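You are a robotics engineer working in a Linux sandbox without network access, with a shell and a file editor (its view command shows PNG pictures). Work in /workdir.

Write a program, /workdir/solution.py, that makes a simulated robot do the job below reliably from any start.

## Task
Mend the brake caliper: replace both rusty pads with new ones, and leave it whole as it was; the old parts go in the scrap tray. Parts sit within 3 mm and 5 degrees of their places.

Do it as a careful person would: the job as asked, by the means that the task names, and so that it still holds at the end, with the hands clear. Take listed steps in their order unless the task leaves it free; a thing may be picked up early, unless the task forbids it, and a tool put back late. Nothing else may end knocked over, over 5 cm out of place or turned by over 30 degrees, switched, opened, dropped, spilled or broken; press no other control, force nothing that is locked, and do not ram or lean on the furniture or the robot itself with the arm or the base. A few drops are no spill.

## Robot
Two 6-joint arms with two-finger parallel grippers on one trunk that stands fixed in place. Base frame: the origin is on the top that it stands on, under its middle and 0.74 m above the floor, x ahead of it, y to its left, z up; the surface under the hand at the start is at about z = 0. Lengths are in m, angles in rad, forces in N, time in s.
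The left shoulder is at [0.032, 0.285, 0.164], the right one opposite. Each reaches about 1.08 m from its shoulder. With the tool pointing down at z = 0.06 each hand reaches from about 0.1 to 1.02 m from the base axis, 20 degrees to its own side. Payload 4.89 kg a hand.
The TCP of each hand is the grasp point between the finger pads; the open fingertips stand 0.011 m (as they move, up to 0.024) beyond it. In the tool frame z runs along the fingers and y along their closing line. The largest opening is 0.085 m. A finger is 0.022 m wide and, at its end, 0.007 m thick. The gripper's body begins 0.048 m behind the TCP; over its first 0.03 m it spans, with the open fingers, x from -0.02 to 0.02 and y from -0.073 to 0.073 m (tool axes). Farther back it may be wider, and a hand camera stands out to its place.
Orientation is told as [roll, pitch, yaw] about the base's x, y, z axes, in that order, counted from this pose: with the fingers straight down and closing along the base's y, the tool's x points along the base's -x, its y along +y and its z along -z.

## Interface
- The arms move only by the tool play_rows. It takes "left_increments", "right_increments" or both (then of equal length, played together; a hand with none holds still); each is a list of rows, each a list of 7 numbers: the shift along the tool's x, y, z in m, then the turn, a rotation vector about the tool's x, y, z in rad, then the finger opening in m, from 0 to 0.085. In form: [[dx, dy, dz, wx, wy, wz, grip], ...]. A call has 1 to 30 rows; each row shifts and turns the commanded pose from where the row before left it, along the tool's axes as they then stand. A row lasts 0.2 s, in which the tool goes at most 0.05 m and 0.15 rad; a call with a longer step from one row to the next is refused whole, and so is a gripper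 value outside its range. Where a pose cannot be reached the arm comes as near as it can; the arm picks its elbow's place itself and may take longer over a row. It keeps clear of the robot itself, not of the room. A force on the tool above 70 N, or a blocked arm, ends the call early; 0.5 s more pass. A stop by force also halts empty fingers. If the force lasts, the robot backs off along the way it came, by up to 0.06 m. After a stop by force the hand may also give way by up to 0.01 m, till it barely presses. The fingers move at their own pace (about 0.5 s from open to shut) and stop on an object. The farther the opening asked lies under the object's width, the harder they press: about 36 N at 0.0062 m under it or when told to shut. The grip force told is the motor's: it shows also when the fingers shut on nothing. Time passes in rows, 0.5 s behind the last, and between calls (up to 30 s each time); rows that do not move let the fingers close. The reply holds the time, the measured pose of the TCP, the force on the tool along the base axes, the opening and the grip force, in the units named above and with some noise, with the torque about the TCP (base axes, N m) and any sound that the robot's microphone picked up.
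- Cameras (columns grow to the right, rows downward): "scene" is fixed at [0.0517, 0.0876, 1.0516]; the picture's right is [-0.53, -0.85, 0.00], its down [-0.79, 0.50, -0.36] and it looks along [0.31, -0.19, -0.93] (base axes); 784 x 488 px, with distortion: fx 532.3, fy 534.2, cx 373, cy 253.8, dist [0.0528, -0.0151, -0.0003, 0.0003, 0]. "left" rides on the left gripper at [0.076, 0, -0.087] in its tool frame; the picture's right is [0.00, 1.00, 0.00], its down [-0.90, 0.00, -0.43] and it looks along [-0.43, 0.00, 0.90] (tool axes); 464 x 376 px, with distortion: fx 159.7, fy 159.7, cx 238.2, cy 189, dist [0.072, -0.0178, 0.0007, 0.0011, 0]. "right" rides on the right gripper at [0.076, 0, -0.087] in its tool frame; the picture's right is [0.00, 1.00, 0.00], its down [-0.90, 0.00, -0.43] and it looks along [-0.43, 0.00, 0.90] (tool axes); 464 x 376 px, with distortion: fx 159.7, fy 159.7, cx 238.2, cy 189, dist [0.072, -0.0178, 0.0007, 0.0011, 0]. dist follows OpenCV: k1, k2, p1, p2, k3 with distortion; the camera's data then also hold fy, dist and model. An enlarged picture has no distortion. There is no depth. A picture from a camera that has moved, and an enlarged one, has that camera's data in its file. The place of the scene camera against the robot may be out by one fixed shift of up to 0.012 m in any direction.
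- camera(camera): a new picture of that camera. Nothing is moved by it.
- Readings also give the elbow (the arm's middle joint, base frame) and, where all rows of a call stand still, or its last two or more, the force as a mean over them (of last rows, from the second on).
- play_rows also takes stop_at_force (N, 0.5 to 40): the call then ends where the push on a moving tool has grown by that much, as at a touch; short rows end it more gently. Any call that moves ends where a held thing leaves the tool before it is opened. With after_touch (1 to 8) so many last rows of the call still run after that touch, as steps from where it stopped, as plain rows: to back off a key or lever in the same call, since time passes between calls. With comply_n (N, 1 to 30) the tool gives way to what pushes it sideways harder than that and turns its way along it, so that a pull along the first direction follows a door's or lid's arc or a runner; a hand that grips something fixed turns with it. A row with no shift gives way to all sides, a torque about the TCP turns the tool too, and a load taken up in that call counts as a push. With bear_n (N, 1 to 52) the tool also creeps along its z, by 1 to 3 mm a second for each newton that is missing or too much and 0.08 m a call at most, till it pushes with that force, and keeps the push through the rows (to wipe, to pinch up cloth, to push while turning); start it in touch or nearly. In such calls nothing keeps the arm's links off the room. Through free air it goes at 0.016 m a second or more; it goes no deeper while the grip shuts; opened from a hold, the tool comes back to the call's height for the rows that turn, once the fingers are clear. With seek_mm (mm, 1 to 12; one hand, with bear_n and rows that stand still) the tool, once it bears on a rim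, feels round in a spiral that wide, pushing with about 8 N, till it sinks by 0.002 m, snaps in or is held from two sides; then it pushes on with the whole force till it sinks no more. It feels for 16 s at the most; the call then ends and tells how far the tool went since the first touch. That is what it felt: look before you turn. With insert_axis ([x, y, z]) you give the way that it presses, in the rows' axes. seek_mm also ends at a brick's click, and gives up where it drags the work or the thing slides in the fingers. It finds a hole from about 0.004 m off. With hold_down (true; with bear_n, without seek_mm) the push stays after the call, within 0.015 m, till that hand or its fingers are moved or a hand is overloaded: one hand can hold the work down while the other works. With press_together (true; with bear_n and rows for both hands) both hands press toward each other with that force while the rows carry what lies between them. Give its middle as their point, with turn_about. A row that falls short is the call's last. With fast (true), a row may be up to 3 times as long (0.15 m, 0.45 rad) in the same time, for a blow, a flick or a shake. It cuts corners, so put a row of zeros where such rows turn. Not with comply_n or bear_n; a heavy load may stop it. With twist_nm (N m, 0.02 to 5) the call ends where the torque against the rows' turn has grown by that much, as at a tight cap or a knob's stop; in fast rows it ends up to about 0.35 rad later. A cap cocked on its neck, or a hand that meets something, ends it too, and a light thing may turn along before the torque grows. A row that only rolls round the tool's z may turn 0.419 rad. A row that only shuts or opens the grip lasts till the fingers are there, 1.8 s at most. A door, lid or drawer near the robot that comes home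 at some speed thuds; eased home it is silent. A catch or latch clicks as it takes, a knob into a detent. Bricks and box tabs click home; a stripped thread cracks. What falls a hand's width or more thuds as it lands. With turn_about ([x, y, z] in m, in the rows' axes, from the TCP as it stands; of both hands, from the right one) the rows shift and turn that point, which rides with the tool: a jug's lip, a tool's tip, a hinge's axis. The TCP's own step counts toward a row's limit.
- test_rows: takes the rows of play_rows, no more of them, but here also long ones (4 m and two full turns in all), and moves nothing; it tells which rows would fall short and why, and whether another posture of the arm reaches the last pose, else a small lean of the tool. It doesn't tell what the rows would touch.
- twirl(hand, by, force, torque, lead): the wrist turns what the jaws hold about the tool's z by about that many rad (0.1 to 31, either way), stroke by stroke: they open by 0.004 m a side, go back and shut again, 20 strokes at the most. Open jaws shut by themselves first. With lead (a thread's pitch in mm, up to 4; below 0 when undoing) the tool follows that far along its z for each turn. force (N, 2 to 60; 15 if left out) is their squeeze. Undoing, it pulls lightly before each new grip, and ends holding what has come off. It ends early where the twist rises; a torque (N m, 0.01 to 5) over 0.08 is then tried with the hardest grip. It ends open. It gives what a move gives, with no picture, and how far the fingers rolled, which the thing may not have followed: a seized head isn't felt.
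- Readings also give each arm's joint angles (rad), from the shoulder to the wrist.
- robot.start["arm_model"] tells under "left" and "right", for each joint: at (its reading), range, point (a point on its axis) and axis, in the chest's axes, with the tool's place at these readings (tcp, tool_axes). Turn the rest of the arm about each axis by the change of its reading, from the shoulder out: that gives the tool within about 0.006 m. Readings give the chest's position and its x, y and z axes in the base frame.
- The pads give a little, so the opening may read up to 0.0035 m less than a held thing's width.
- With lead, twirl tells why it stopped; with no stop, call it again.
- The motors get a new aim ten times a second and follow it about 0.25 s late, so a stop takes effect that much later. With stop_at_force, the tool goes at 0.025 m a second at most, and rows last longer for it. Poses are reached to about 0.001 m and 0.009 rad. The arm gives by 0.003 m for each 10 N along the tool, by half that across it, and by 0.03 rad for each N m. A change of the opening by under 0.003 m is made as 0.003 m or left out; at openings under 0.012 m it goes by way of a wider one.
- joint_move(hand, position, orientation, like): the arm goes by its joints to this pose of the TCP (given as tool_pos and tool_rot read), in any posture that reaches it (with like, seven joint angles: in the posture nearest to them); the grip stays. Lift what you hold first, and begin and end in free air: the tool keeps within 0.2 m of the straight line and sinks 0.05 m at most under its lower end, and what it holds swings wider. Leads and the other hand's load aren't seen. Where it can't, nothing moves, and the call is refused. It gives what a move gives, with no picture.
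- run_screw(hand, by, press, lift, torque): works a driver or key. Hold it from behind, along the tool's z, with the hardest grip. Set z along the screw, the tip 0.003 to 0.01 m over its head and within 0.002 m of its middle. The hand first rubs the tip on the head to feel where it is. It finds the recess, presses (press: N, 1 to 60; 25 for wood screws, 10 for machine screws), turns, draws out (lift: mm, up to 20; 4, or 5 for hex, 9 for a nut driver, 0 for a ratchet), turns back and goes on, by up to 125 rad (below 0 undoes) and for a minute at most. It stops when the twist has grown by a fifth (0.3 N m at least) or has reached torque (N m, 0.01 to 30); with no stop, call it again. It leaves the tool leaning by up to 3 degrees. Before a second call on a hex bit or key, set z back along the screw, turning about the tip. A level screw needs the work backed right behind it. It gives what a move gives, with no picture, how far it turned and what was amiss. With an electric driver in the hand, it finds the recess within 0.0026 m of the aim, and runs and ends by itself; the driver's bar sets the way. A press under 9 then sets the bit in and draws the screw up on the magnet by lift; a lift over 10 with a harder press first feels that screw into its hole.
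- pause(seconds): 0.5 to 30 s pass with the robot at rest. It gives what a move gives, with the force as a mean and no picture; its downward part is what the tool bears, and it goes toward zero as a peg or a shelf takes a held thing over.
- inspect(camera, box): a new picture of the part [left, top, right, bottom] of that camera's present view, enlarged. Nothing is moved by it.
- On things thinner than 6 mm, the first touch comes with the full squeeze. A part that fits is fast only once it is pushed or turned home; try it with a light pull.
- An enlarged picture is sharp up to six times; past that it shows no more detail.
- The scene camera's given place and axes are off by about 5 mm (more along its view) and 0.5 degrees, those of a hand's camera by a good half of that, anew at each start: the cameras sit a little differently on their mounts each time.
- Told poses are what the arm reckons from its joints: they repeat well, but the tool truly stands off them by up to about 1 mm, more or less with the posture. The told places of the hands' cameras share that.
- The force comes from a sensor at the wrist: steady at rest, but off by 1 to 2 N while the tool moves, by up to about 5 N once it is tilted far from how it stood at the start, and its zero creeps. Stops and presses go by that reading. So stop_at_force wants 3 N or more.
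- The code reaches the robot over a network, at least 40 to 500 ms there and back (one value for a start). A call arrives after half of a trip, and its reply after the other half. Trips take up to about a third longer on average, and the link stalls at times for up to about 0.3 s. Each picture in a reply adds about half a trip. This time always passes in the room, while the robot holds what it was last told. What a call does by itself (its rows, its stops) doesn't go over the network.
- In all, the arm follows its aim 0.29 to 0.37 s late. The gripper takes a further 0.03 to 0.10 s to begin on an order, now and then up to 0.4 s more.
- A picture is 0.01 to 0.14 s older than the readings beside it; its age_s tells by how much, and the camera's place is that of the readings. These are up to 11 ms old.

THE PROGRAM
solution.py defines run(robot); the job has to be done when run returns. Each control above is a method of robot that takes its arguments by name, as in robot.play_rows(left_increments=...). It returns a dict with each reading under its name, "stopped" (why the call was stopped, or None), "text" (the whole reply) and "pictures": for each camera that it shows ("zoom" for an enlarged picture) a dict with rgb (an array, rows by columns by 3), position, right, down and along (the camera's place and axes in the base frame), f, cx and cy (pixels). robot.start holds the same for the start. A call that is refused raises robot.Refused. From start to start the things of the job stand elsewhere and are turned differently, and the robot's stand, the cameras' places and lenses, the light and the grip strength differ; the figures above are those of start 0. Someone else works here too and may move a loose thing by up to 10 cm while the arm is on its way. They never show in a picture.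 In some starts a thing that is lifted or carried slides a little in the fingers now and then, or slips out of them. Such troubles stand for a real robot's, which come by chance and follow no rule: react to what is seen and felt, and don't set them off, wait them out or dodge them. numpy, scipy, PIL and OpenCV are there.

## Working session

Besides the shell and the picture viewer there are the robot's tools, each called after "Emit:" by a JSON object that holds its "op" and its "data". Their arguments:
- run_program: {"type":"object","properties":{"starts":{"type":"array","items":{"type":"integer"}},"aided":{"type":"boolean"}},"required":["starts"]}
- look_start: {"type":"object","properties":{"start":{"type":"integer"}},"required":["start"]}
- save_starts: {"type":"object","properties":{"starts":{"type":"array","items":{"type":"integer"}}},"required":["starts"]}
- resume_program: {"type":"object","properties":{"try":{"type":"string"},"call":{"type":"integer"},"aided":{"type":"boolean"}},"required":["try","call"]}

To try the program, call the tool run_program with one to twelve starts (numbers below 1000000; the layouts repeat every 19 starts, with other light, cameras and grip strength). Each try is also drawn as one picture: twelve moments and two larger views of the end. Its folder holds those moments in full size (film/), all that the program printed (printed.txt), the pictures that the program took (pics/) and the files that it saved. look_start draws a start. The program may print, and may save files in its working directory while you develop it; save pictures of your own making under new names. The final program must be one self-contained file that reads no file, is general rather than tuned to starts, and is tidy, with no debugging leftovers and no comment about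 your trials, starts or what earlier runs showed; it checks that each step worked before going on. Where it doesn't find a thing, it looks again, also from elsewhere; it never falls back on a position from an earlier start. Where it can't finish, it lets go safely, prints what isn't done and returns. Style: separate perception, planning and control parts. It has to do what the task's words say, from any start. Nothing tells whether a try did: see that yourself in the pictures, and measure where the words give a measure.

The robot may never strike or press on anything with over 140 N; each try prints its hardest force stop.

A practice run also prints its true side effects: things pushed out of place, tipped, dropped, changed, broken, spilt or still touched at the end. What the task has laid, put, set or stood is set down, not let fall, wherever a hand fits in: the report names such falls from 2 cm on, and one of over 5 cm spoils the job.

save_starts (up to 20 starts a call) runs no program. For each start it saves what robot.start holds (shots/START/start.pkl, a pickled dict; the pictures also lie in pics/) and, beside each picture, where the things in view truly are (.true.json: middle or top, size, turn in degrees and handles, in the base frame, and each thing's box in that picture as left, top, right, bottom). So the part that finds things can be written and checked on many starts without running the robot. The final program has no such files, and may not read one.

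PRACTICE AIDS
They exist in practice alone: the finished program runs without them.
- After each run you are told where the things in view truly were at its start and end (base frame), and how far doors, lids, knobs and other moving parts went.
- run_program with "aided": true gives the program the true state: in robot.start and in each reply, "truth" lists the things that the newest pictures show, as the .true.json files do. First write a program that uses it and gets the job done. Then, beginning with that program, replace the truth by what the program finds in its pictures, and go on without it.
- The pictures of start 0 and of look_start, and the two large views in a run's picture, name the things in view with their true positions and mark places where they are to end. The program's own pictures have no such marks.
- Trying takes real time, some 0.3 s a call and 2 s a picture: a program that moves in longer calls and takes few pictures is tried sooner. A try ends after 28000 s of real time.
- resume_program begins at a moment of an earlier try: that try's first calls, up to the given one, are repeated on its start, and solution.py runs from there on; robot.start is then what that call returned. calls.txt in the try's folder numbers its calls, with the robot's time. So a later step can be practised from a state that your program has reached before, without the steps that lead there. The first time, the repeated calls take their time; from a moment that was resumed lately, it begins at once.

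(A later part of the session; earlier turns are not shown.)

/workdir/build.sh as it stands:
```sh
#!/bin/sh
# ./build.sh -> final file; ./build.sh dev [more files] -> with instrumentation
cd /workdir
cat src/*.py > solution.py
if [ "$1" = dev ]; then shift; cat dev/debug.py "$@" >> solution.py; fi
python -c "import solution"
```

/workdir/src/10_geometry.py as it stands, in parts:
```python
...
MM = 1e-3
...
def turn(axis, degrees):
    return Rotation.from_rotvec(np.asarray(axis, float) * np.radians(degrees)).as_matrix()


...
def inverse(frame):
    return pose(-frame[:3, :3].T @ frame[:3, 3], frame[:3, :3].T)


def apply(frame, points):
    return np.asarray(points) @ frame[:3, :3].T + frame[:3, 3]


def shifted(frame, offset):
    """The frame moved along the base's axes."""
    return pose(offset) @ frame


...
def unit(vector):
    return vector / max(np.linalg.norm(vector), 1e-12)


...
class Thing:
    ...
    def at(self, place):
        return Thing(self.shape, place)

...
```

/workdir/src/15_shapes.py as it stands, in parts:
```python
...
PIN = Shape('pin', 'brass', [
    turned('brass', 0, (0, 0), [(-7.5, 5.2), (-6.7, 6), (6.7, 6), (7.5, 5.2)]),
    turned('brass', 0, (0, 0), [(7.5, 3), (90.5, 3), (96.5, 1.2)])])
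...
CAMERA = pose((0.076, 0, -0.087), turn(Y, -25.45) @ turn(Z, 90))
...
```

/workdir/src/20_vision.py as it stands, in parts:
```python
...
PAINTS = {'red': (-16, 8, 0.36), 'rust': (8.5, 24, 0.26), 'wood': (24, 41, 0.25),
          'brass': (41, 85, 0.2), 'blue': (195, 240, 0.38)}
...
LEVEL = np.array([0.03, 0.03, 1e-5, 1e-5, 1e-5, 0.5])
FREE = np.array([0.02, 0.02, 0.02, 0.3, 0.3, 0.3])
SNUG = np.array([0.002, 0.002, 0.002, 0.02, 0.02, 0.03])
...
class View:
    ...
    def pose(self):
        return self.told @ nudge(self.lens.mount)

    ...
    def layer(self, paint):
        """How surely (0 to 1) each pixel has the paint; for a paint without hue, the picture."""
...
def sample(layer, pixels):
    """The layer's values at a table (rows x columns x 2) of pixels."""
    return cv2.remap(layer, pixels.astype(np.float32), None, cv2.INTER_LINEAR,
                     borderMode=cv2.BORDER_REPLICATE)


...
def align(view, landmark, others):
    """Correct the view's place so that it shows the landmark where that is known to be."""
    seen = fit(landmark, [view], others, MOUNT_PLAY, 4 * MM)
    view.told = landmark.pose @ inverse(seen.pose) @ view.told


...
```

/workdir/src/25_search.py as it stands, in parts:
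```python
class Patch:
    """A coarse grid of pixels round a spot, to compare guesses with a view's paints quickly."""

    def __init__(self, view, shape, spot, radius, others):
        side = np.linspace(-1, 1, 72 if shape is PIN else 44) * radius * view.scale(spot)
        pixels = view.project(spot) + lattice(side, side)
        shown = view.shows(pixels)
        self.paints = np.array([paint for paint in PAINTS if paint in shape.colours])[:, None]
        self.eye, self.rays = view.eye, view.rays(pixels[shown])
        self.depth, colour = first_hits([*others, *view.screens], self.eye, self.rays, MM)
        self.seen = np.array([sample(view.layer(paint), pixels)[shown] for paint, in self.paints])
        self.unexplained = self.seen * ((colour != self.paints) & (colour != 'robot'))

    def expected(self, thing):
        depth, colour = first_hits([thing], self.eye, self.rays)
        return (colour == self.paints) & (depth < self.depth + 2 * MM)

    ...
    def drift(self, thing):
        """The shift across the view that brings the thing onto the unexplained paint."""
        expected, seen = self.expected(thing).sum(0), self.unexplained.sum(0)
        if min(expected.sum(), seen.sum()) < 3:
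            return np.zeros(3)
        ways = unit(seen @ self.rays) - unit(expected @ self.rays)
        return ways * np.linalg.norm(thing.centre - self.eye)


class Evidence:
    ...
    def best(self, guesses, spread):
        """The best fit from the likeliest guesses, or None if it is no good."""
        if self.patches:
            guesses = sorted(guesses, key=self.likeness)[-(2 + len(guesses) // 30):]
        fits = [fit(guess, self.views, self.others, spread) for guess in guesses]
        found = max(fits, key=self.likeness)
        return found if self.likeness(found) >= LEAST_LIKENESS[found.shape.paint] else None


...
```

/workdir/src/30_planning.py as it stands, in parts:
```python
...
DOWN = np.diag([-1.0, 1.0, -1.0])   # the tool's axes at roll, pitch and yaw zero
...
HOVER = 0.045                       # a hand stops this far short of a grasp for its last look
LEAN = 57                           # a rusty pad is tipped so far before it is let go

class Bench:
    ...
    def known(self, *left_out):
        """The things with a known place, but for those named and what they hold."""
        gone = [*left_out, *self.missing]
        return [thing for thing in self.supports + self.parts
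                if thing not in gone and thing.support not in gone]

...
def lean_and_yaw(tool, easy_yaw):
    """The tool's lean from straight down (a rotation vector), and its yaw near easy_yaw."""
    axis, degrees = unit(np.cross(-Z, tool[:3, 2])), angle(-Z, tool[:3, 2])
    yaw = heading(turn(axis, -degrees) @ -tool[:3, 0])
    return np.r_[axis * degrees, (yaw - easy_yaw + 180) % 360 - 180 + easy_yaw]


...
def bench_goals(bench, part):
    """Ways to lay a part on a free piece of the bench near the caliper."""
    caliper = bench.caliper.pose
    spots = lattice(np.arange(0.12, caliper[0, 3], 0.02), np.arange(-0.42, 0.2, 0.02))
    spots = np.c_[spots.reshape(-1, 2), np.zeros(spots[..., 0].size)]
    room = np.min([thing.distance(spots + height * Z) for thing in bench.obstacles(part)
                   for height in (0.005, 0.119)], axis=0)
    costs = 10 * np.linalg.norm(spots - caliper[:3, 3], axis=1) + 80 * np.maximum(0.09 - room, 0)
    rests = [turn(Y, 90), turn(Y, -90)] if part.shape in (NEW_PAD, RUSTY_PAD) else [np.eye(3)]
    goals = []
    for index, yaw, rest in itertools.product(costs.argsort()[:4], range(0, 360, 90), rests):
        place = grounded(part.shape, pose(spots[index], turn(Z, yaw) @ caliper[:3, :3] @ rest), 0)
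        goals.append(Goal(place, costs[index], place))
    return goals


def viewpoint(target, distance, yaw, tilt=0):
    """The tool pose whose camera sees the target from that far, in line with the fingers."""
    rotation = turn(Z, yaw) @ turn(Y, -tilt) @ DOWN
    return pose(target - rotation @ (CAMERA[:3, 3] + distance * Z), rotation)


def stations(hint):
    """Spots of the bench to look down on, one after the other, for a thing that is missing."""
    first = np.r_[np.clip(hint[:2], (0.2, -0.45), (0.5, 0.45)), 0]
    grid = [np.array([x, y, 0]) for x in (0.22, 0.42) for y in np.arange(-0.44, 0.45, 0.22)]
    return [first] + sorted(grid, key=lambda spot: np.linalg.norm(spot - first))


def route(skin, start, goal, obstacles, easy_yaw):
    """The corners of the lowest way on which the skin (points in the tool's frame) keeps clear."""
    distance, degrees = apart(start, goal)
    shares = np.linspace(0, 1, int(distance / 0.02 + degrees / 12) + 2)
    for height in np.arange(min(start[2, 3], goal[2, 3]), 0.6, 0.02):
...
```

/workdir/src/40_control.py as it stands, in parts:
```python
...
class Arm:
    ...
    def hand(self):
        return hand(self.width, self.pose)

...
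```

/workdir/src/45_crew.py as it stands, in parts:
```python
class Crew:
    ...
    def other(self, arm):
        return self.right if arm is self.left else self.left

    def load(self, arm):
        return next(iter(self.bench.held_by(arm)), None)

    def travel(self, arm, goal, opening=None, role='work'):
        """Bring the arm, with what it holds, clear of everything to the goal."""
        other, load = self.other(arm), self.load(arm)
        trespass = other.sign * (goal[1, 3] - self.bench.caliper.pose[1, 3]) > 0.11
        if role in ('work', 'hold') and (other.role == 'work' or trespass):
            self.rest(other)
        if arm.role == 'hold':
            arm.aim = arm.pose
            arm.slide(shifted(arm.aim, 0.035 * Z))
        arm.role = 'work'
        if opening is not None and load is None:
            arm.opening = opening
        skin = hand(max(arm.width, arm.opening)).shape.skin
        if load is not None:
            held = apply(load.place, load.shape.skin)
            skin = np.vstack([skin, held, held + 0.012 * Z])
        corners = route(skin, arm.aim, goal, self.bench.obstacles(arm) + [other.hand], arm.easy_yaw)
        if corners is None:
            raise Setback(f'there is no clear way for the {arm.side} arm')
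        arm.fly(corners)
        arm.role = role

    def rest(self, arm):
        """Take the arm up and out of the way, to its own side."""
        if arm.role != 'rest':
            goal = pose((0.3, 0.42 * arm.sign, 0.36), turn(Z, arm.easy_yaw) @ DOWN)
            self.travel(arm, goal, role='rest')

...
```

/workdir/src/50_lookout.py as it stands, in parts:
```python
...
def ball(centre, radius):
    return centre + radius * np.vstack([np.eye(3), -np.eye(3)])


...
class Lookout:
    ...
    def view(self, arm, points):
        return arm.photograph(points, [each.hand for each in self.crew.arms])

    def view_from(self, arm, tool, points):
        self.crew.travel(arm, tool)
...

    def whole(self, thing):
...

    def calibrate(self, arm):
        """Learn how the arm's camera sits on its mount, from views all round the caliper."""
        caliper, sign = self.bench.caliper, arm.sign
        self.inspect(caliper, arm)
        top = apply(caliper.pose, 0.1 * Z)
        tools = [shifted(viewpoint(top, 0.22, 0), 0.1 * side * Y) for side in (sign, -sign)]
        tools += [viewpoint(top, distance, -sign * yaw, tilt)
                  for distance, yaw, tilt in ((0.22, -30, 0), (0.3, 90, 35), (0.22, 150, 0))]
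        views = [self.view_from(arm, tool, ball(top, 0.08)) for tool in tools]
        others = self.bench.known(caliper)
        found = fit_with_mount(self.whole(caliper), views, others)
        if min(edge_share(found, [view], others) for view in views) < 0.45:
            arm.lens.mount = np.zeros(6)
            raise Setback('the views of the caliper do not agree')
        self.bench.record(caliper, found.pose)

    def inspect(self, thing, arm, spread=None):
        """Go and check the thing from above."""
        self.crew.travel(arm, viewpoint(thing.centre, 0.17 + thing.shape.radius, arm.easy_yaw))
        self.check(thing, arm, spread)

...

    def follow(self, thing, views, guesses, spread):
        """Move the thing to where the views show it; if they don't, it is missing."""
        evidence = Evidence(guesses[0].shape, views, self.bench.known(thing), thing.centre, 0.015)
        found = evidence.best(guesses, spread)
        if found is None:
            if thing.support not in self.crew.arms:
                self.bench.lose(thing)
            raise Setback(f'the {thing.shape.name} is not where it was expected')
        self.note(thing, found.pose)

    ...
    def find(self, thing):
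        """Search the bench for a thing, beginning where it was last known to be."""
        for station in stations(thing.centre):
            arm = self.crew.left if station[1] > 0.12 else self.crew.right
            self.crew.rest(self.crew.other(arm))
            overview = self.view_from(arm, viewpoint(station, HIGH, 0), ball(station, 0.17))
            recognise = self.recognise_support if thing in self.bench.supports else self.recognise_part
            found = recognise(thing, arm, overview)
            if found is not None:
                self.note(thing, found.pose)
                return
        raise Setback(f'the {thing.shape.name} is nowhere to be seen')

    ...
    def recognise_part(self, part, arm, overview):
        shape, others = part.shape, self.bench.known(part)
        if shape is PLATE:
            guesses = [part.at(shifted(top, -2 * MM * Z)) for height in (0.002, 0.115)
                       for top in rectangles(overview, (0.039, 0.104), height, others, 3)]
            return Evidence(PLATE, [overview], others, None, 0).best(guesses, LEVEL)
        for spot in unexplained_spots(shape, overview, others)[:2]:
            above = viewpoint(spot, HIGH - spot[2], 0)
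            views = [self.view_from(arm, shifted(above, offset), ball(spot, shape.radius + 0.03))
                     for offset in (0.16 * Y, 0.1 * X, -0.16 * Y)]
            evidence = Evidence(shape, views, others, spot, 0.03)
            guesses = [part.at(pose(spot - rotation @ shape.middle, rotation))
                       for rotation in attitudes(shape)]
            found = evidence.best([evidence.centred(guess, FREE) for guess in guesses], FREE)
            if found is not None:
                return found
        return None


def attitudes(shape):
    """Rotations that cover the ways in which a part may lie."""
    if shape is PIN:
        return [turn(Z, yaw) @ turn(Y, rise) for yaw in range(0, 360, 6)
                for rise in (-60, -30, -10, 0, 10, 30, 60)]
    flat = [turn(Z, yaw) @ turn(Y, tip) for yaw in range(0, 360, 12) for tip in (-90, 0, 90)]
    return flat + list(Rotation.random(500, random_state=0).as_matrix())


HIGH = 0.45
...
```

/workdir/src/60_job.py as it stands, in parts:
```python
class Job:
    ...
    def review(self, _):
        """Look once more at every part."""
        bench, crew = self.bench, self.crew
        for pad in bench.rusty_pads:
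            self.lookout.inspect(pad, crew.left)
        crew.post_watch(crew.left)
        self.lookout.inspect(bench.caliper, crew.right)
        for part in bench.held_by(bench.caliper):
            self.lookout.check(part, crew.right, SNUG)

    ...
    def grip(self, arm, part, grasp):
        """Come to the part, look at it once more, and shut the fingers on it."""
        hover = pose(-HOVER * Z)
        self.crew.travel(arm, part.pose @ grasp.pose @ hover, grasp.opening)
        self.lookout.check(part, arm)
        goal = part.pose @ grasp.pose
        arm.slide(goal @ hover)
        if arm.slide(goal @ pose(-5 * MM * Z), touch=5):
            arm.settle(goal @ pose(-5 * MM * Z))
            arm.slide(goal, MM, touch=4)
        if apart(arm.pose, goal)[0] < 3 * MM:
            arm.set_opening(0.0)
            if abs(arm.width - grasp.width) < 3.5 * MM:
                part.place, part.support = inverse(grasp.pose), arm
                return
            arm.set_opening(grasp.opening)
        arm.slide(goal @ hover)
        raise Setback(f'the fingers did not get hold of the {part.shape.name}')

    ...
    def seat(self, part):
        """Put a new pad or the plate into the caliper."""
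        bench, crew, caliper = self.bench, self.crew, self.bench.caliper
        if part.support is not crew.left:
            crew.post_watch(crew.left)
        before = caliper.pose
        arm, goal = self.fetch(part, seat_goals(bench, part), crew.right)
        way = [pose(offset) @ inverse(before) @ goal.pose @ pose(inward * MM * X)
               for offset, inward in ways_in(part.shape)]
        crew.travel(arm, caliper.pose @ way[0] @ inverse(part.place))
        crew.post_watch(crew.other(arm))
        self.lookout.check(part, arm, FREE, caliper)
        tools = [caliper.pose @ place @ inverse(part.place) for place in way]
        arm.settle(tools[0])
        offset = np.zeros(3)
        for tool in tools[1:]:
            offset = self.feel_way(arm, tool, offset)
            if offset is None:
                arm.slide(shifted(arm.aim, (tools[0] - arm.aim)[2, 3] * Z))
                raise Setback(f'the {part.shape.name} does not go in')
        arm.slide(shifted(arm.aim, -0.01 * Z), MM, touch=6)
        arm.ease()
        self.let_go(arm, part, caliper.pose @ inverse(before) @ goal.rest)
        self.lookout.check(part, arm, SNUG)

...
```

```bash
cd /workdir && cut -c1-220 $(ls -d runs/* | tail -1)/printed.txt
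```

```text
find: caliper
      [4 10s] fit caliper 1 like 0.76 edge 0.85  [276.73 -62.96   0.  ] [-0.   0.   0.2] err [-3.27 -2.96 -0.5 ] true yaw -90.0 tilt 0 0.4s
find: pad stand
      [7 16s] fit pad stand 1 like 0.86 edge 0.81  [ -60.14 -236.35   -0.  ] [ 0.   -0.   -7.82] err [-3.59 -2.52  0.  ] true yaw -98.0 tilt 0 0.1s
find: scrap tray
      [10 25s] fit scrap tray 1 like 0.60 edge 0.60  [-10.2  255.11  -0.  ] [ 0.  -0.  -0.5] err [ 0.65 -2.89 -0.  ] true yaw -90.0 tilt 0 0.1s
survey: caliper
      [12 31s] fit caliper 1 like 0.74 edge 0.90  [278.05 -60.1    0.  ] [-0.    0.   -0.15] err [-1.95 -0.1  -0.5 ] true yaw -90.0 tilt 0 0.1s
      [22 56s] mount [ 1.32  0.15  1.39  0.17  1.32 -2.09] [0.62 0.73 0.93 0.85 0.93] [279.97 -60.21] -0.07
      [25 70s] fit caliper 1 like 0.75 edge 0.56  [279.07 -63.13   0.  ] [0.   0.   0.09] err [-0.93 -3.13 -0.5 ] true yaw -90.0 tilt 0 0.1s
      [35 94s] mount [-0.22 -0.25  5.47  0.06  2.2   2.19] [0.68 0.64 0.92 0.81 0.94] [279.77 -59.99] 0.05
draw: pin
      [39 113s] stop stopped in row 7 (left hand): the force on the tool changed by as much as was asked; the c [319.4  16.1 136.8]
      [46 129s] fit caliper 1 like 0.84 edge 0.92  [279.68 -60.08   0.  ] [0.   0.   0.08] err [-0.32 -0.08 -0.5 ] true yaw -90.0 tilt 0 0.1s
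      [46 129s] fit pin 1 like 0.73 edge 0.89  [-51.09 -26.04 119.  ] [-0.   -0.    0.05] err [-0.88 -0.09  0.  ] true yaw -90.0 tilt 90 0.0s
      [50 139s] right jaws 0 -> 11.9 30.6 at [-56.01 -26.15 138.4 ] [  0.11   0.12  -0.   180.32] F [ 0.4 -0.1  0.8]
      [55 153s] right jaws 28 -> 28.4 0.0 at [-133.21  -26.34  138.8 ] [  0.12  -0.23   0.   180.32] F [ 0.6 -0.3 -0.1]
      [57 156s] fit caliper 1 like 0.79 edge 0.94  [279.99 -60.06   0.  ] [0.   0.   0.15] err [-0.01 -0.06 -0.5 ] true yaw -90.0 tilt 0 0.1s
      [57 156s] fit pin 1 like 0.74 edge 0.99  [-125.27  -26.59  121.06] [-0.    0.15  0.32] err [ 2.29 -0.6   2.95] true yaw -90.0 tilt 92 0.2s
draw: pin
      [59 159s] fit caliper 1 like 0.80 edge 0.98  [279.78 -59.96   0.  ] [0.   0.   0.14] err [-0.22  0.04 -0.5 ] true yaw -90.0 tilt 0 0.1s
      [59 159s] fit pin 1 like 0.72 edge 0.96  [-125.66  -26.6   121.06] [-0.    0.15  0.21] err [ 1.69 -0.6   2.95] true yaw -90.0 tilt 92 0.0s
      [66 174s] right jaws 0 -> 0.0 22.3 at [-130.15  -27.11  140.5 ] [ -0.     0.23   0.   180.72] F [ 0.7 -0.3  0.3]
      [67 176s] right jaws 30 -> 29.9 0.1 at [-130.15  -27.11  140.6 ] [ -0.     0.23   0.   180.72] F [ 0.7 -0.2  0.2]
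  the fingers did not get hold of the pin
draw: pin
      [70 182s] fit caliper 1 like 0.83 edge 0.92  [279.54 -60.17   0.  ] [0.   0.   0.09] err [-0.46 -0.17 -0.5 ] true yaw -90.0 tilt 0 0.2s
      [70 182s] fit pin 1 like 0.77 edge 0.89  [-51.32  26.1  119.  ] [ 0.   -0.   -0.49] err [-1.32 -0.45  0.  ] true yaw -90.0 tilt 90 0.0s
      [77 198s] right jaws 0 -> 11.9 30.6 at [-55.7   26.75 138.8 ] [ -0.11   0.     0.   179.68] F [ 0.4 -2.5  0.2]
      [83 213s] right jaws 28 -> 27.7 0.1 at [-133.1    27.57  139.  ] [ -0.    -0.17   0.   179.74] F [ 1.2 -0.1 -0.1]
      [85 216s] fit caliper 1 like 0.74 edge 0.92  [279.79 -59.94   0.  ] [ 0.  0. -0.] err [-0.21  0.06 -0.5 ] true yaw -90.0 tilt 0 0.1s
      [85 216s] fit pin 1 like 0.74 edge 0.91  [-124.8    26.53  120.93] [-0.    0.13 -0.11] err [ 2.49 -0.49  2.83] true yaw -90.0 tilt 92 0.2s
draw: pin
      [87 219s] fit caliper 1 like 0.75 edge 0.93  [280.09 -60.03   0.  ] [0.   0.   0.03] err [ 0.09 -0.03 -0.5 ] true yaw -90.0 tilt 0 0.1s
      [87 219s] fit pin 1 like 0.66 edge 0.91  [-125.36   26.37  120.93] [-0.    0.13  0.15] err [ 2.21 -0.59  2.83] true yaw -90.0 tilt 93 0.0s
      [94 234s] right jaws 0 -> 0.0 24.7 at [-129.27   26.71  140.2 ] [  0.23   0.12  -0.   180.21] F [ 0.5 -0.7 -0.2]
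      [95 236s] right jaws 30 -> 29.9 0.0 at [-129.27   26.71  140.2 ] [  0.23   0.12  -0.   180.21] F [ 0.3 -1.   0. ]
  the fingers did not get hold of the pin
draw: pin
      [98 241s] fit caliper 1 like 0.78 edge 0.91  [279.93 -59.96   0.  ] [0.   0.   0.01] err [-0.07  0.04 -0.5 ] true yaw -90.0 tilt 0 0.1s
      [98 241s] fit pin 1 like 0.67 edge 0.89  [-121.48   25.73  120.93] [-0.    0.13  0.46] err [5.94 0.11 5.83] true yaw -90.0 tilt 96 0.0s
      [105 256s] right jaws 0 -> 0.0 24.8 at [-125.82   25.59  140.7 ] [ -0.17   0.17   0.   180.72] F [ 0.2 -0.4  0.5]
      [106 258s] right jaws 30 -> 29.9 0.2 at [-125.82   25.59  140.7 ] [ -0.17   0.17   0.   180.72] F [ 0.2 -0.4  0.3]
  the fingers did not get hold of the pin
draw: pin
      [109 264s] fit caliper 1 like 0.78 edge 0.95  [280.14 -59.88   0.  ] [0.   0.   0.12] err [ 0.14  0.12 -0.5 ] true yaw -90.0 tilt 0 0.1s
      [109 264s] fit pin 1 like 0.66 edge 0.88  [-120.37   24.87  120.93] [-0.    0.12  1.25] err [ 7.21 -0.19  6.83] true yaw -89.0 tilt 97 0.0s
      [116 279s] right jaws 0 -> 0.0 24.6 at [-124.99   24.14  140.2 ] [ -0.02   0.52   0.   181.7 ] F [ 0.2 -0.4  0.9]
      [117 281s] right jaws 30 -> 29.9 0.0 at [-125.09   24.14  140.2 ] [ -0.01   0.4    0.   181.7 ] F [ 0.4 -0.5  0.8]
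  the fingers did not get hold of the pin
draw: pin
      [120 286s] fit caliper 1 like 0.82 edge 0.94  [279.86 -60.02   0.  ] [ 0.    0.   -0.01] err [-0.14 -0.02 -0.5 ] true yaw -90.0 tilt 0 0.1s
      [120 286s] fit pin 1 like 0.72 edge 0.88  [-119.36   23.95  120.93] [-0.    0.12  1.59] err [7.98 0.18 7.83] true yaw -88.0 tilt 98 0.0s
      [127 301s] right jaws 0 -> 0.0 24.6 at [-123.56   24.    140.3 ] [  0.16   0.29  -0.   181.52] F [ 0.4 -0.2  0.1]
      [128 303s] right jaws 30 -> 29.9 0.1 at [-123.66   24.    140.3 ] [  0.17   0.23  -0.   181.52] F [ 0.4 -0.2  0.2]
  the fingers did not get hold of the pin
draw: pin
      [131 308s] fit caliper 1 like 0.80 edge 0.96  [280.03 -59.68  -0.  ] [0.   0.   0.07] err [ 0.03  0.32 -0.5 ] true yaw -90.0 tilt 0 0.1s
      [131 308s] fit pin 1 like 0.63 edge 0.90  [-118.65   23.89  120.93] [-0.    0.12  1.49] err [8.83 0.27 7.83] true yaw -88.0 tilt 99 0.0s
      [138 323s] right jaws 0 -> 0.0 24.9 at [-123.5    23.94  139.8 ] [ -0.24   0.4    0.   181.47] F [-0.2 -0.5  0.3]
      [139 325s] right jaws 30 -> 29.9 0.0 at [-123.6    23.94  139.9 ] [ -0.24   0.4    0.   181.47] F [-0.1 -0.2  0.4]
  the fingers did not get hold of the pin
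Not done: the pin is not in its place.
Not done: the pin is not in its place.
Not done: the rusty pad is not in its place.
Not done: the rusty pad is not in its place.
Not done: the new pad is not in its place.
Not done: the new pad is not in its place.
      [143 345s] END cpu 7s wall 390s
```

View /workdir/runs/012_start3/film.png

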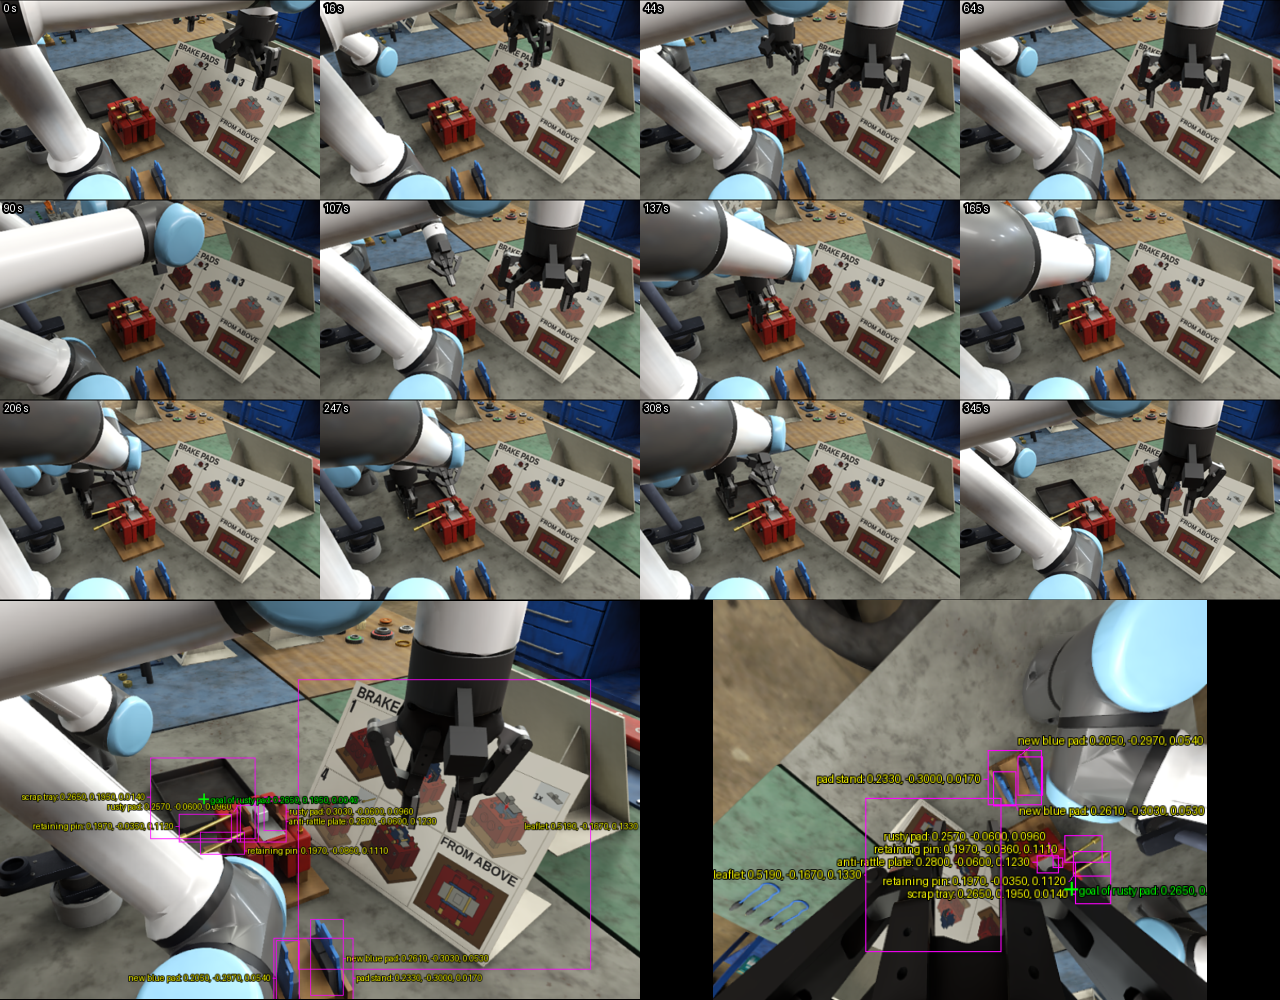

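```bash
cd /workdir && ls runs/012_start3/ | tr '\n' ' '; python - <<'EOF'
import cv2,glob,numpy as np
f=lambda p:cv2.imread(sorted(glob.glob('/workdir/runs/012_start3/'+p))[-1])
cv2.imwrite('/tmp/a.png',np.vstack([f('fit_022*')[:,:1856],f('fit_035*')[:,:1856],np.hstack([f('fit_004*'),f('fit_007*'),f('fit_010*'),f('fit_131*')])]))
import pickle
for s in range(19):
    d=pickle.load(open(f'/workdir/shots/{s}/start.pkl','rb')); print(s,d['left_joint angles'][0],d['right_joint angles'][0],d['right_tool_pos'],end='; ')
print(d['arm_model']['right'])
EOF
```

```text
calls.txt film film.png fit_004_001.jpg fit_007_002.jpg fit_010_003.jpg fit_012_004.jpg fit_022_005.jpg fit_025_006.jpg fit_035_007.jpg fit_046_008.jpg fit_046_009.jpg fit_057_010.jpg fit_057_011.jpg fit_059_012.jpg fit_059_013.jpg fit_070_014.jpg fit_070_015.jpg fit_085_016.jpg fit_085_017.jpg fit_087_018.jpg fit_087_019.jpg fit_098_020.jpg fit_098_021.jpg fit_109_022.jpg fit_109_023.jpg fit_120_024.jpg fit_120_025.jpg fit_131_026.jpg fit_131_027.jpg pics printed.txt solution.py 0 0.208 -0.023 [0.5947, -0.2985, 0.3021]; 1 0.459 -0.361 [0.5877, -0.4764, 0.3478]; 2 0.143 0.236 [0.535, -0.1683, 0.3151]; 3 0.386 -0.117 [0.4526, -0.3308, 0.3285]; 4 -0.009 0.246 [0.5371, -0.1616, 0.3731]; 5 0.374 -0.234 [0.549, -0.3995, 0.3249]; 6 0.251 -0.014 [0.5841, -0.2934, 0.3123]; 7 0.023 0.232 [0.5342, -0.1716, 0.3922]; 8 0.501 -0.351 [0.5056, -0.4403, 0.3831]; 9 0.508 -0.377 [0.4823, -0.4433, 0.3709]; 10 0.115 0.141 [0.5161, -0.2201, 0.3091]; 11 0.215 -0.087 [0.5914, -0.3323, 0.3467]; 12 0.223 -0.159 [0.5009, -0.3552, 0.3918]; 13 0.398 -0.302 [0.4606, -0.405, 0.3472]; 14 0.115 0.143 [0.5672, -0.2112, 0.307]; 15 0.408 -0.243 [0.4606, -0.3821, 0.3393]; 16 0.346 -0.284 [0.5551, -0.4252, 0.2927]; 17 0.37 -0.155 [0.5645, -0.3637, 0.3322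]; 18 0.103 0.22 [0.5327, -0.1767, 0.2914]; {'at': [0.22026, 0.06213, 0.0, 1.64864, 1.7113, 1.5701, 0.21921], 'range': [[-2.96706, 2.96706], [-1.65806, 1.95477], [0.0, 0.0], [0.03491, 2.86234], [-1.15192, 4.76475], [-2.96706, 2.96706], [-3.05433, 3.05433]], 'point': [[0.06, -0.42, 0.0], [0.0299, -0.2853, 0.0], [0.0299, -0.2853, 0.0], [0.0842, -0.4074, 0.4242], [0.463, -0.3226, 0.3695], [0.4353, -0.1987, 0.3695], [0.5329, -0.1768, 0.2696]], 'axis': [[0.0, 0.0, 1.0], [-0.2185, 0.9758, 0.0], [0.0, 0.0, 0.0], [-0.2185, 0.9758, 0.0], [0.2185, -0.9758, 0.0], [-0.9758, -0.2185, -0.0005], [0.0003, 0.0007, -1.0]], 'slides': [False, False, False, False, False, False, False], 'tcp': [0.5329, -0.1767, 0.1275], 'tool_axes': [[-1.0, -0.001, -0.0003], [-0.001, 1.0, 0.0007], [0.0003, 0.0007, -1.0]]}
```

View /tmp/a.png

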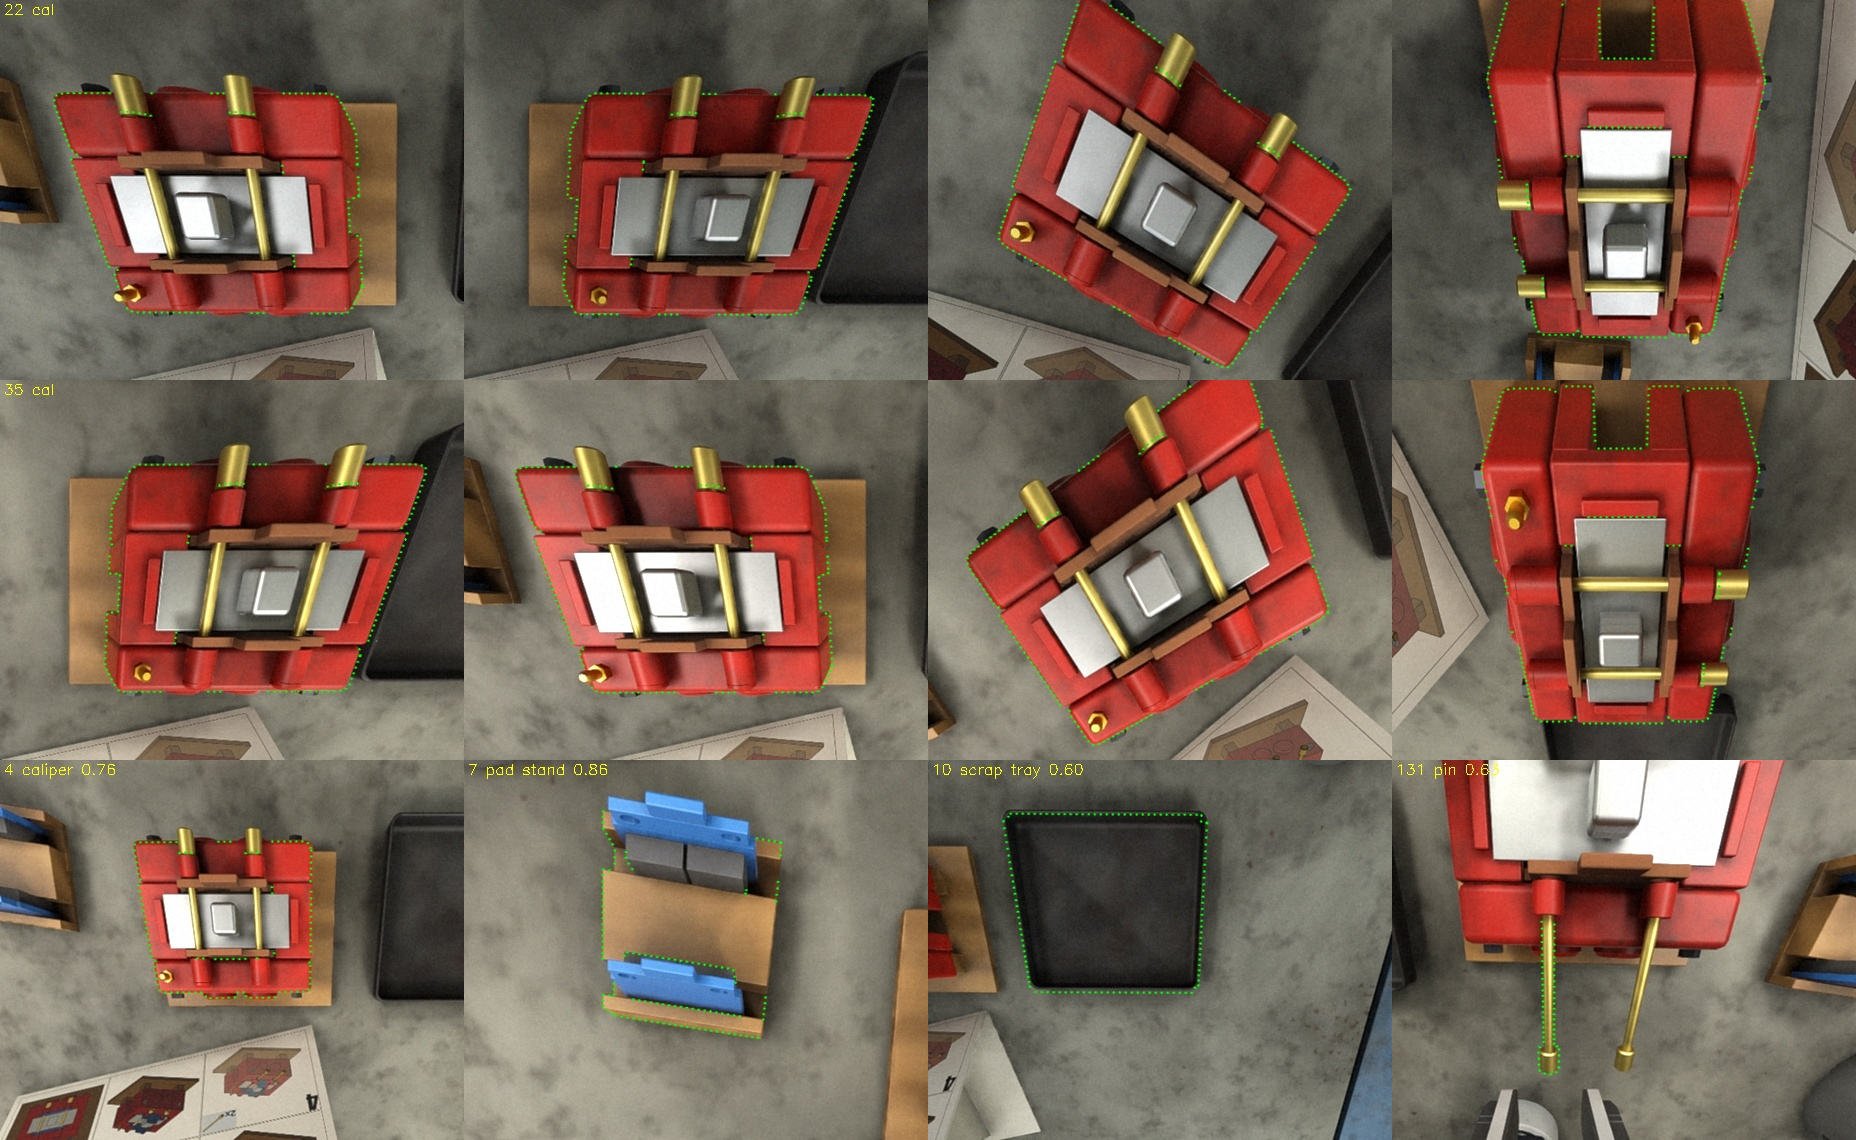

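```bash
cd /workdir
python - <<'EOF'
import re
def sub(path, old, new):
    s=open(path).read(); assert s.count(old)==1,(path,old,s.count(old)); open(path,'w').write(s.replace(old,new))
p='src/25_search.py'
sub(p,'''        self.paints = np.array([paint for paint in PAINTS if paint in shape.colours])[:, None]
''','')
sub(p,'''        self.seen = np.array([sample(view.layer(paint), pixels)[shown] for paint, in self.paints])
        self.unexplained = self.seen * ((colour != self.paints) & (colour != 'robot'))''','''        self.seen = sample(view.layer(shape.paint), pixels)[shown]
        self.unexplained = self.seen * ~np.isin(colour, (shape.paint, 'robot'))''')
sub(p,"(colour == self.paints) &","(colour == thing.shape.paint) &")
sub(p,"self.expected(thing).sum(0), self.unexplained.sum(0)","self.expected(thing), self.unexplained")
sub(p,"view's paints","view's paint")
p='src/30_planning.py'
sub(p,'''    return pose(target - rotation @ (CAMERA[:3, 3] + distance * Z), rotation)
''','''    return pose(target - rotation @ (CAMERA[:3, 3] + distance * Z), rotation)


def inboard(tool):
    """The nearest pose that doesn't swing the arm's shoulder out over the bench."""
    return shifted(tool, (np.clip(tool[1, 3], -INBOARD, INBOARD) - tool[1, 3]) * Y)


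def sidestep(tool):
    """A pose beside the tool's, for a second view of what it looks at."""
    side = unit(tool[:3, 1] * (1, 1, 0))
    inward = np.sign(side @ ((0.3, 0, 0) - tool[:3, 3])) or 1
    return shifted(tool, 0.07 * inward * side)
''')
sub(p,"LEAN = 57 ","INBOARD = 0.29                      # farther to the side, a shoulder sweeps over the bench\nLEAN = 57 ")
sub(p,"np.arange(-0.42, 0.2, 0.02))","np.arange(-INBOARD, 0.2, 0.02))")
p='src/45_crew.py'
sub(p,'''            goal = pose((0.3, 0.42 * arm.sign, 0.36), turn(Z, arm.easy_yaw) @ DOWN)
''','''            yaw = lean_and_yaw(arm.aim, arm.easy_yaw)[3]
            goal = pose((0.5, INBOARD * arm.sign, 0.36), turn(Z, yaw) @ DOWN)
''')
sub(p,'''        skin = hand(max(arm.width, arm.opening)).shape.skin
''','''        elif np.allclose(goal, arm.aim, atol=0.003):
            return
        skin = hand(max(arm.width, arm.opening)).shape.skin
''')
p='src/50_lookout.py'
s=open(p).read()
a=s.index('    def inspect('); b=s.index('    def follow(')
s=s[:a]+'''    def inspect(self, thing, arm):
        """Go and check the thing from above."""
        yaw = lean_and_yaw(arm.aim, arm.easy_yaw)[3]
        self.check(thing, arm, inboard(viewpoint(thing.centre, 0.17 + thing.shape.radius, yaw)))

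    def check(self, thing, arm, tool, support=None):
        """Look from the tool pose, and correct the places of the thing and of its support.
        A part is seen a second time: by the other hand if that watches, else from a step aside."""
        bench, helper = self.bench, self.crew.other(arm)
        support = support or (thing if thing in bench.supports else thing.support)
        watched = helper.role == 'watch' and support is bench.caliper
        tools = [tool] if watched or thing is support else [sidestep(tool), tool]
        if tool is arm.aim:
            tools.reverse()
        points = apply(thing.pose, thing.shape.points)
        if support is not None:
            body = support.shape.points
            points = np.vstack([points, apply(support.pose, body[body[:, 2] > 0.02])])
        views = [self.view_from(arm, each, points) for each in tools]
        if support is not None:
            self.follow(support, views, [self.whole(support)], LEVEL)
        if thing is support:
            return
        if watched:
            views.append(self.view(helper, points))
            align(views[-1], self.whole(support), bench.known(support))
        self.follow(thing, views, [thing.at(place) for place in strayings(thing)], FREE)

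'''+s[b:]
s=s.replace('''def attitudes(shape):''','''def strayings(part):
    """Places to which a part may have got unnoticed: a pin slips and droops, the others sink."""
    if part.shape is not PIN:
        return [shifted(part.pose, slip * MM * Z) for slip in range(-24, 25, 3)]
    tip = pose(0.09 * X)
    return [part.pose @ pose(slip * MM * X) @ tip @ pose(rotation=turn(Y, droop)) @ inverse(tip)
            for slip in range(-12, 13, 4) for droop in range(-12, 5, 2)]


def attitudes(shape):''')
s=s.replace("self.view_from(arm, viewpoint(station, HIGH, 0), ball(station, 0.17))","self.view_from(arm, inboard(viewpoint(station, HIGH, 0)),\n                                      ball(station, 0.17))")
s=s.replace("self.view_from(arm, shifted(above, offset), ball(spot, shape.radius + 0.03))","self.view_from(arm, inboard(shifted(above, offset)),\n                                    ball(spot, shape.radius + 0.03))")
s=s.replace('''        tools = [shifted(viewpoint(top, 0.22, 0), 0.1 * side * Y) for side in (sign, -sign)]
        tools += [viewpoint(top, distance, -sign * yaw, tilt)
                  for distance, yaw, tilt in ((0.22, -30, 0), (0.3, 90, 35), (0.22, 150, 0))]''','''        tools = [shifted(viewpoint(top, 0.22, 0), 0.08 * side * Y) for side in (-sign, sign)]
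        tools += [viewpoint(top, 0.3, -70 * sign, 30), viewpoint(top, 0.2, -160 * sign)]''')
open(p,'w').write(s)
p='src/60_job.py'
sub(p,'''        self.crew.travel(arm, part.pose @ grasp.pose @ hover, grasp.opening)
        self.lookout.check(part, arm)
''','''        arm.opening = grasp.opening
        self.lookout.check(part, arm, part.pose @ grasp.pose @ hover)
''')
s=open(p).read()
s=s.replace("self.lookout.check(part, crew.right, SNUG)","self.lookout.check(part, crew.right, crew.right.aim)")
s=s.replace("self.lookout.check(part, arm)\n","self.lookout.check(part, arm, arm.aim)\n").replace("check(part, arm, FREE, caliper)","check(part, arm, arm.aim, caliper)").replace("arm, SNUG)","arm, arm.aim)")
open(p,'w').write(s)
p='src/25_search.py'
sub(p,'''        if self.patches:
            guesses = sorted(guesses, key=self.likeness)[-(2 + len(guesses) // 30):]
''','''        if len(guesses) > 6:
            guesses = sorted(guesses, key=self.likeness)[-(3 + len(guesses) // 40):]
''')
EOF
./build.sh dev; cat > last.sh <<'EOF'
#!/bin/sh
# last.sh [start] : printed output of the newest run
d=$(ls -d /workdir/runs/*start${1:-*} | tail -1); echo $d
sed -e 's/stopped in row \([0-9]*\) (\([a-z]*\) hand): the force on the tool changed by as much as was asked;[^[]*/touch \2 row \1 /' -e 's/^      //' -e 's/  */ /g' -e 's/true yaw/y/' $d/printed.txt | cut -c1-200
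EOF
chmod +x last.sh
```

```text
(no output)
```

Emit:
{"op": "run_program", "data": {"starts": [3], "aided": true}}

```text
start 3: the program ran to its end; ended at 645 s after 325 calls; force stops 0; side effects: none; picture: runs/013_start3/film.png
truly, at the start (base frame, m): new blue pad middle [0.25, -0.301, 0.054], turned -98.0 degrees; new blue pad middle [0.192, -0.293, 0.054], turned 82.0 degrees; anti-rattle plate middle [0.28, -0.06, 0.123], turned -90.0 degrees; retaining pin middle [0.274, -0.034, 0.119], turned -90.0 degrees; retaining pin middle [0.274, -0.086, 0.119], turned -90.0 degrees; rusty pad middle [0.303, -0.06, 0.096], turned -90.0 degrees; rusty pad middle [0.257, -0.06, 0.096], turned 90.0 degrees; scrap tray inside top [0.265, 0.195, 0.004], turned -90.0 degrees; leaflet middle [0.519, -0.167, 0.133], turned -77.0 degrees; pad stand middle [0.221, -0.297, 0.017], turned -98.0 degrees; four-piston caliper middle [0.28, -0.06, 0.065], turned -90.0 degrees; firing order chart middle [0.861, -0.06, 0.133], turned 90.0 degrees; scrap tray middle [0.265, 0.195, 0.014], turned -90.0 degrees
truly, at the end (base frame, m): new blue pad middle [0.25, -0.301, 0.054], turned -98.0 degrees; new blue pad middle [0.192, -0.293, 0.054], turned 82.0 degrees; retaining pin middle [0.195, -0.034, 0.118], turned -90.0 degrees; retaining pin middle [0.195, -0.085, 0.115], turned -92.0 degrees; rusty pad middle [0.302, -0.06, 0.096], turned -90.0 degrees; rusty pad middle [0.257, -0.06, 0.096], turned 90.0 degrees; scrap tray inside top [0.265, 0.195, 0.004], turned -90.0 degrees; leaflet middle [0.519, -0.167, 0.133], turned -77.0 degrees; scrap tray middle [0.265, 0.195, 0.014], turned -90.0 degrees; four-piston caliper middle [0.28, -0.06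, 0.065], turned -90.0 degrees; pad stand middle [0.221, -0.297, 0.017], turned -98.0 degrees
51.99] err [ 16.67 -30.07  -0.5 ] true yaw -90.0 tilt 0 0.2s
      [293 585s] fit caliper 1 like 0.26 edge 0.10 REJECT [470.4  -89.04   0.  ] [  0.     0.   -79.72] err [190.4  -29.04  -0.5 ] true yaw -90.0 tilt 0 0.2s
      [294 585s] fit caliper 1 like 0.05 edge 0.02 REJECT [ 403.75 -109.14    0.  ] [ -0.     0.   -90.69] err [123.75 -49.14  -0.5 ] true yaw -90.0 tilt 0 0.3s
      [297 593s] fit caliper 1 like 0.39 edge 0.11 REJECT [269.63 -50.94  -0.  ] [  0.    -0.   -84.75] err [-10.37   9.06  -0.5 ] true yaw -90.0 tilt 0 0.3s
      [298 593s] fit caliper 1 like 0.26 edge 0.06 REJECT [344.67 -70.03   0.  ] [-0.    0.   81.15] err [ 64.67 -10.03  -0.5 ] true yaw -90.0 tilt 0 0.3s
      [301 600s] fit caliper 1 like 0.47 edge 0.10 REJECT [292.27 -69.8   -0.  ] [ -0.     0.   -48.46] err [12.27 -9.8  -0.5 ] true yaw -90.0 tilt 0 0.2s
      [302 600s] fit caliper 1 like 0.24 edge 0.10 REJECT [537.74 -20.32  -0.  ] [ 0.   -0.   44.14] err [257.74  39.68  -0.5 ] true yaw -90.0 tilt 0 0.4s
      [303 600s] fit caliper 1 like 0.18 edge 0.13 REJECT [ 516.94 -258.89    0.  ] [-0.    0.    7.69] err [ 236.94 -198.89   -0.5 ] true yaw -90.0 tilt 0 0.3s
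      [304 600s] fit caliper 1 like 0.08 edge 0.05 REJECT [ 425.55 -155.64   -0.  ] [  0.    -0.   -26.61] err [145.55 -95.64  -0.5 ] true yaw -90.0 tilt 0 0.3s
      [308 611s] fit caliper 1 like 0.59 edge 0.32 REJECT [279.21 -72.33   0.  ] [ 0.    0.   -0.46] err [ -0.79 -12.33  -0.5 ] true yaw -90.0 tilt 0 0.3s
      [311 616s] fit caliper 1 like 0.41 edge 0.12 REJECT [304.75 -76.09   0.  ] [ 0.   -0.   39.78] err [ 24.75 -16.09  -0.5 ] true yaw -90.0 tilt 0 0.3s
      [317 628s] fit caliper 1 like 0.16 edge 0.07 REJECT [ 515.47 -244.09    0.  ] [-0.   -0.   85.83] err [ 235.47 -184.09   -0.5 ] true yaw -90.0 tilt 0 0.3s
      [318 628s] fit caliper 1 like 0.09 edge 0.07 REJECT [ 407.48 -192.37   -0.  ] [  0.     0.   -55.41] err [ 127.48 -132.37   -0.5 ] true yaw -90.0 tilt 0 0.3s
      [319 628s] fit caliper 1 like 0.19 edge 0.04 REJECT [ 506.99 -246.01    0.  ] [ 0.  -0.  71.2] err [ 226.99 -186.01   -0.5 ] true yaw -90.0 tilt 0 0.3s
  the caliper is nowhere to be seen
Not done: the anti-rattle plate is not in its place.
Not done: the pin is not in its place.
Not done: the pin is not in its place.
Not done: the rusty pad is not in its place.
Not done: the rusty pad is not in its place.
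Not done: the new pad is not in its place.
Not done: the new pad is not in its place.
      [325 645s] END cpu 58s wall 650s
```

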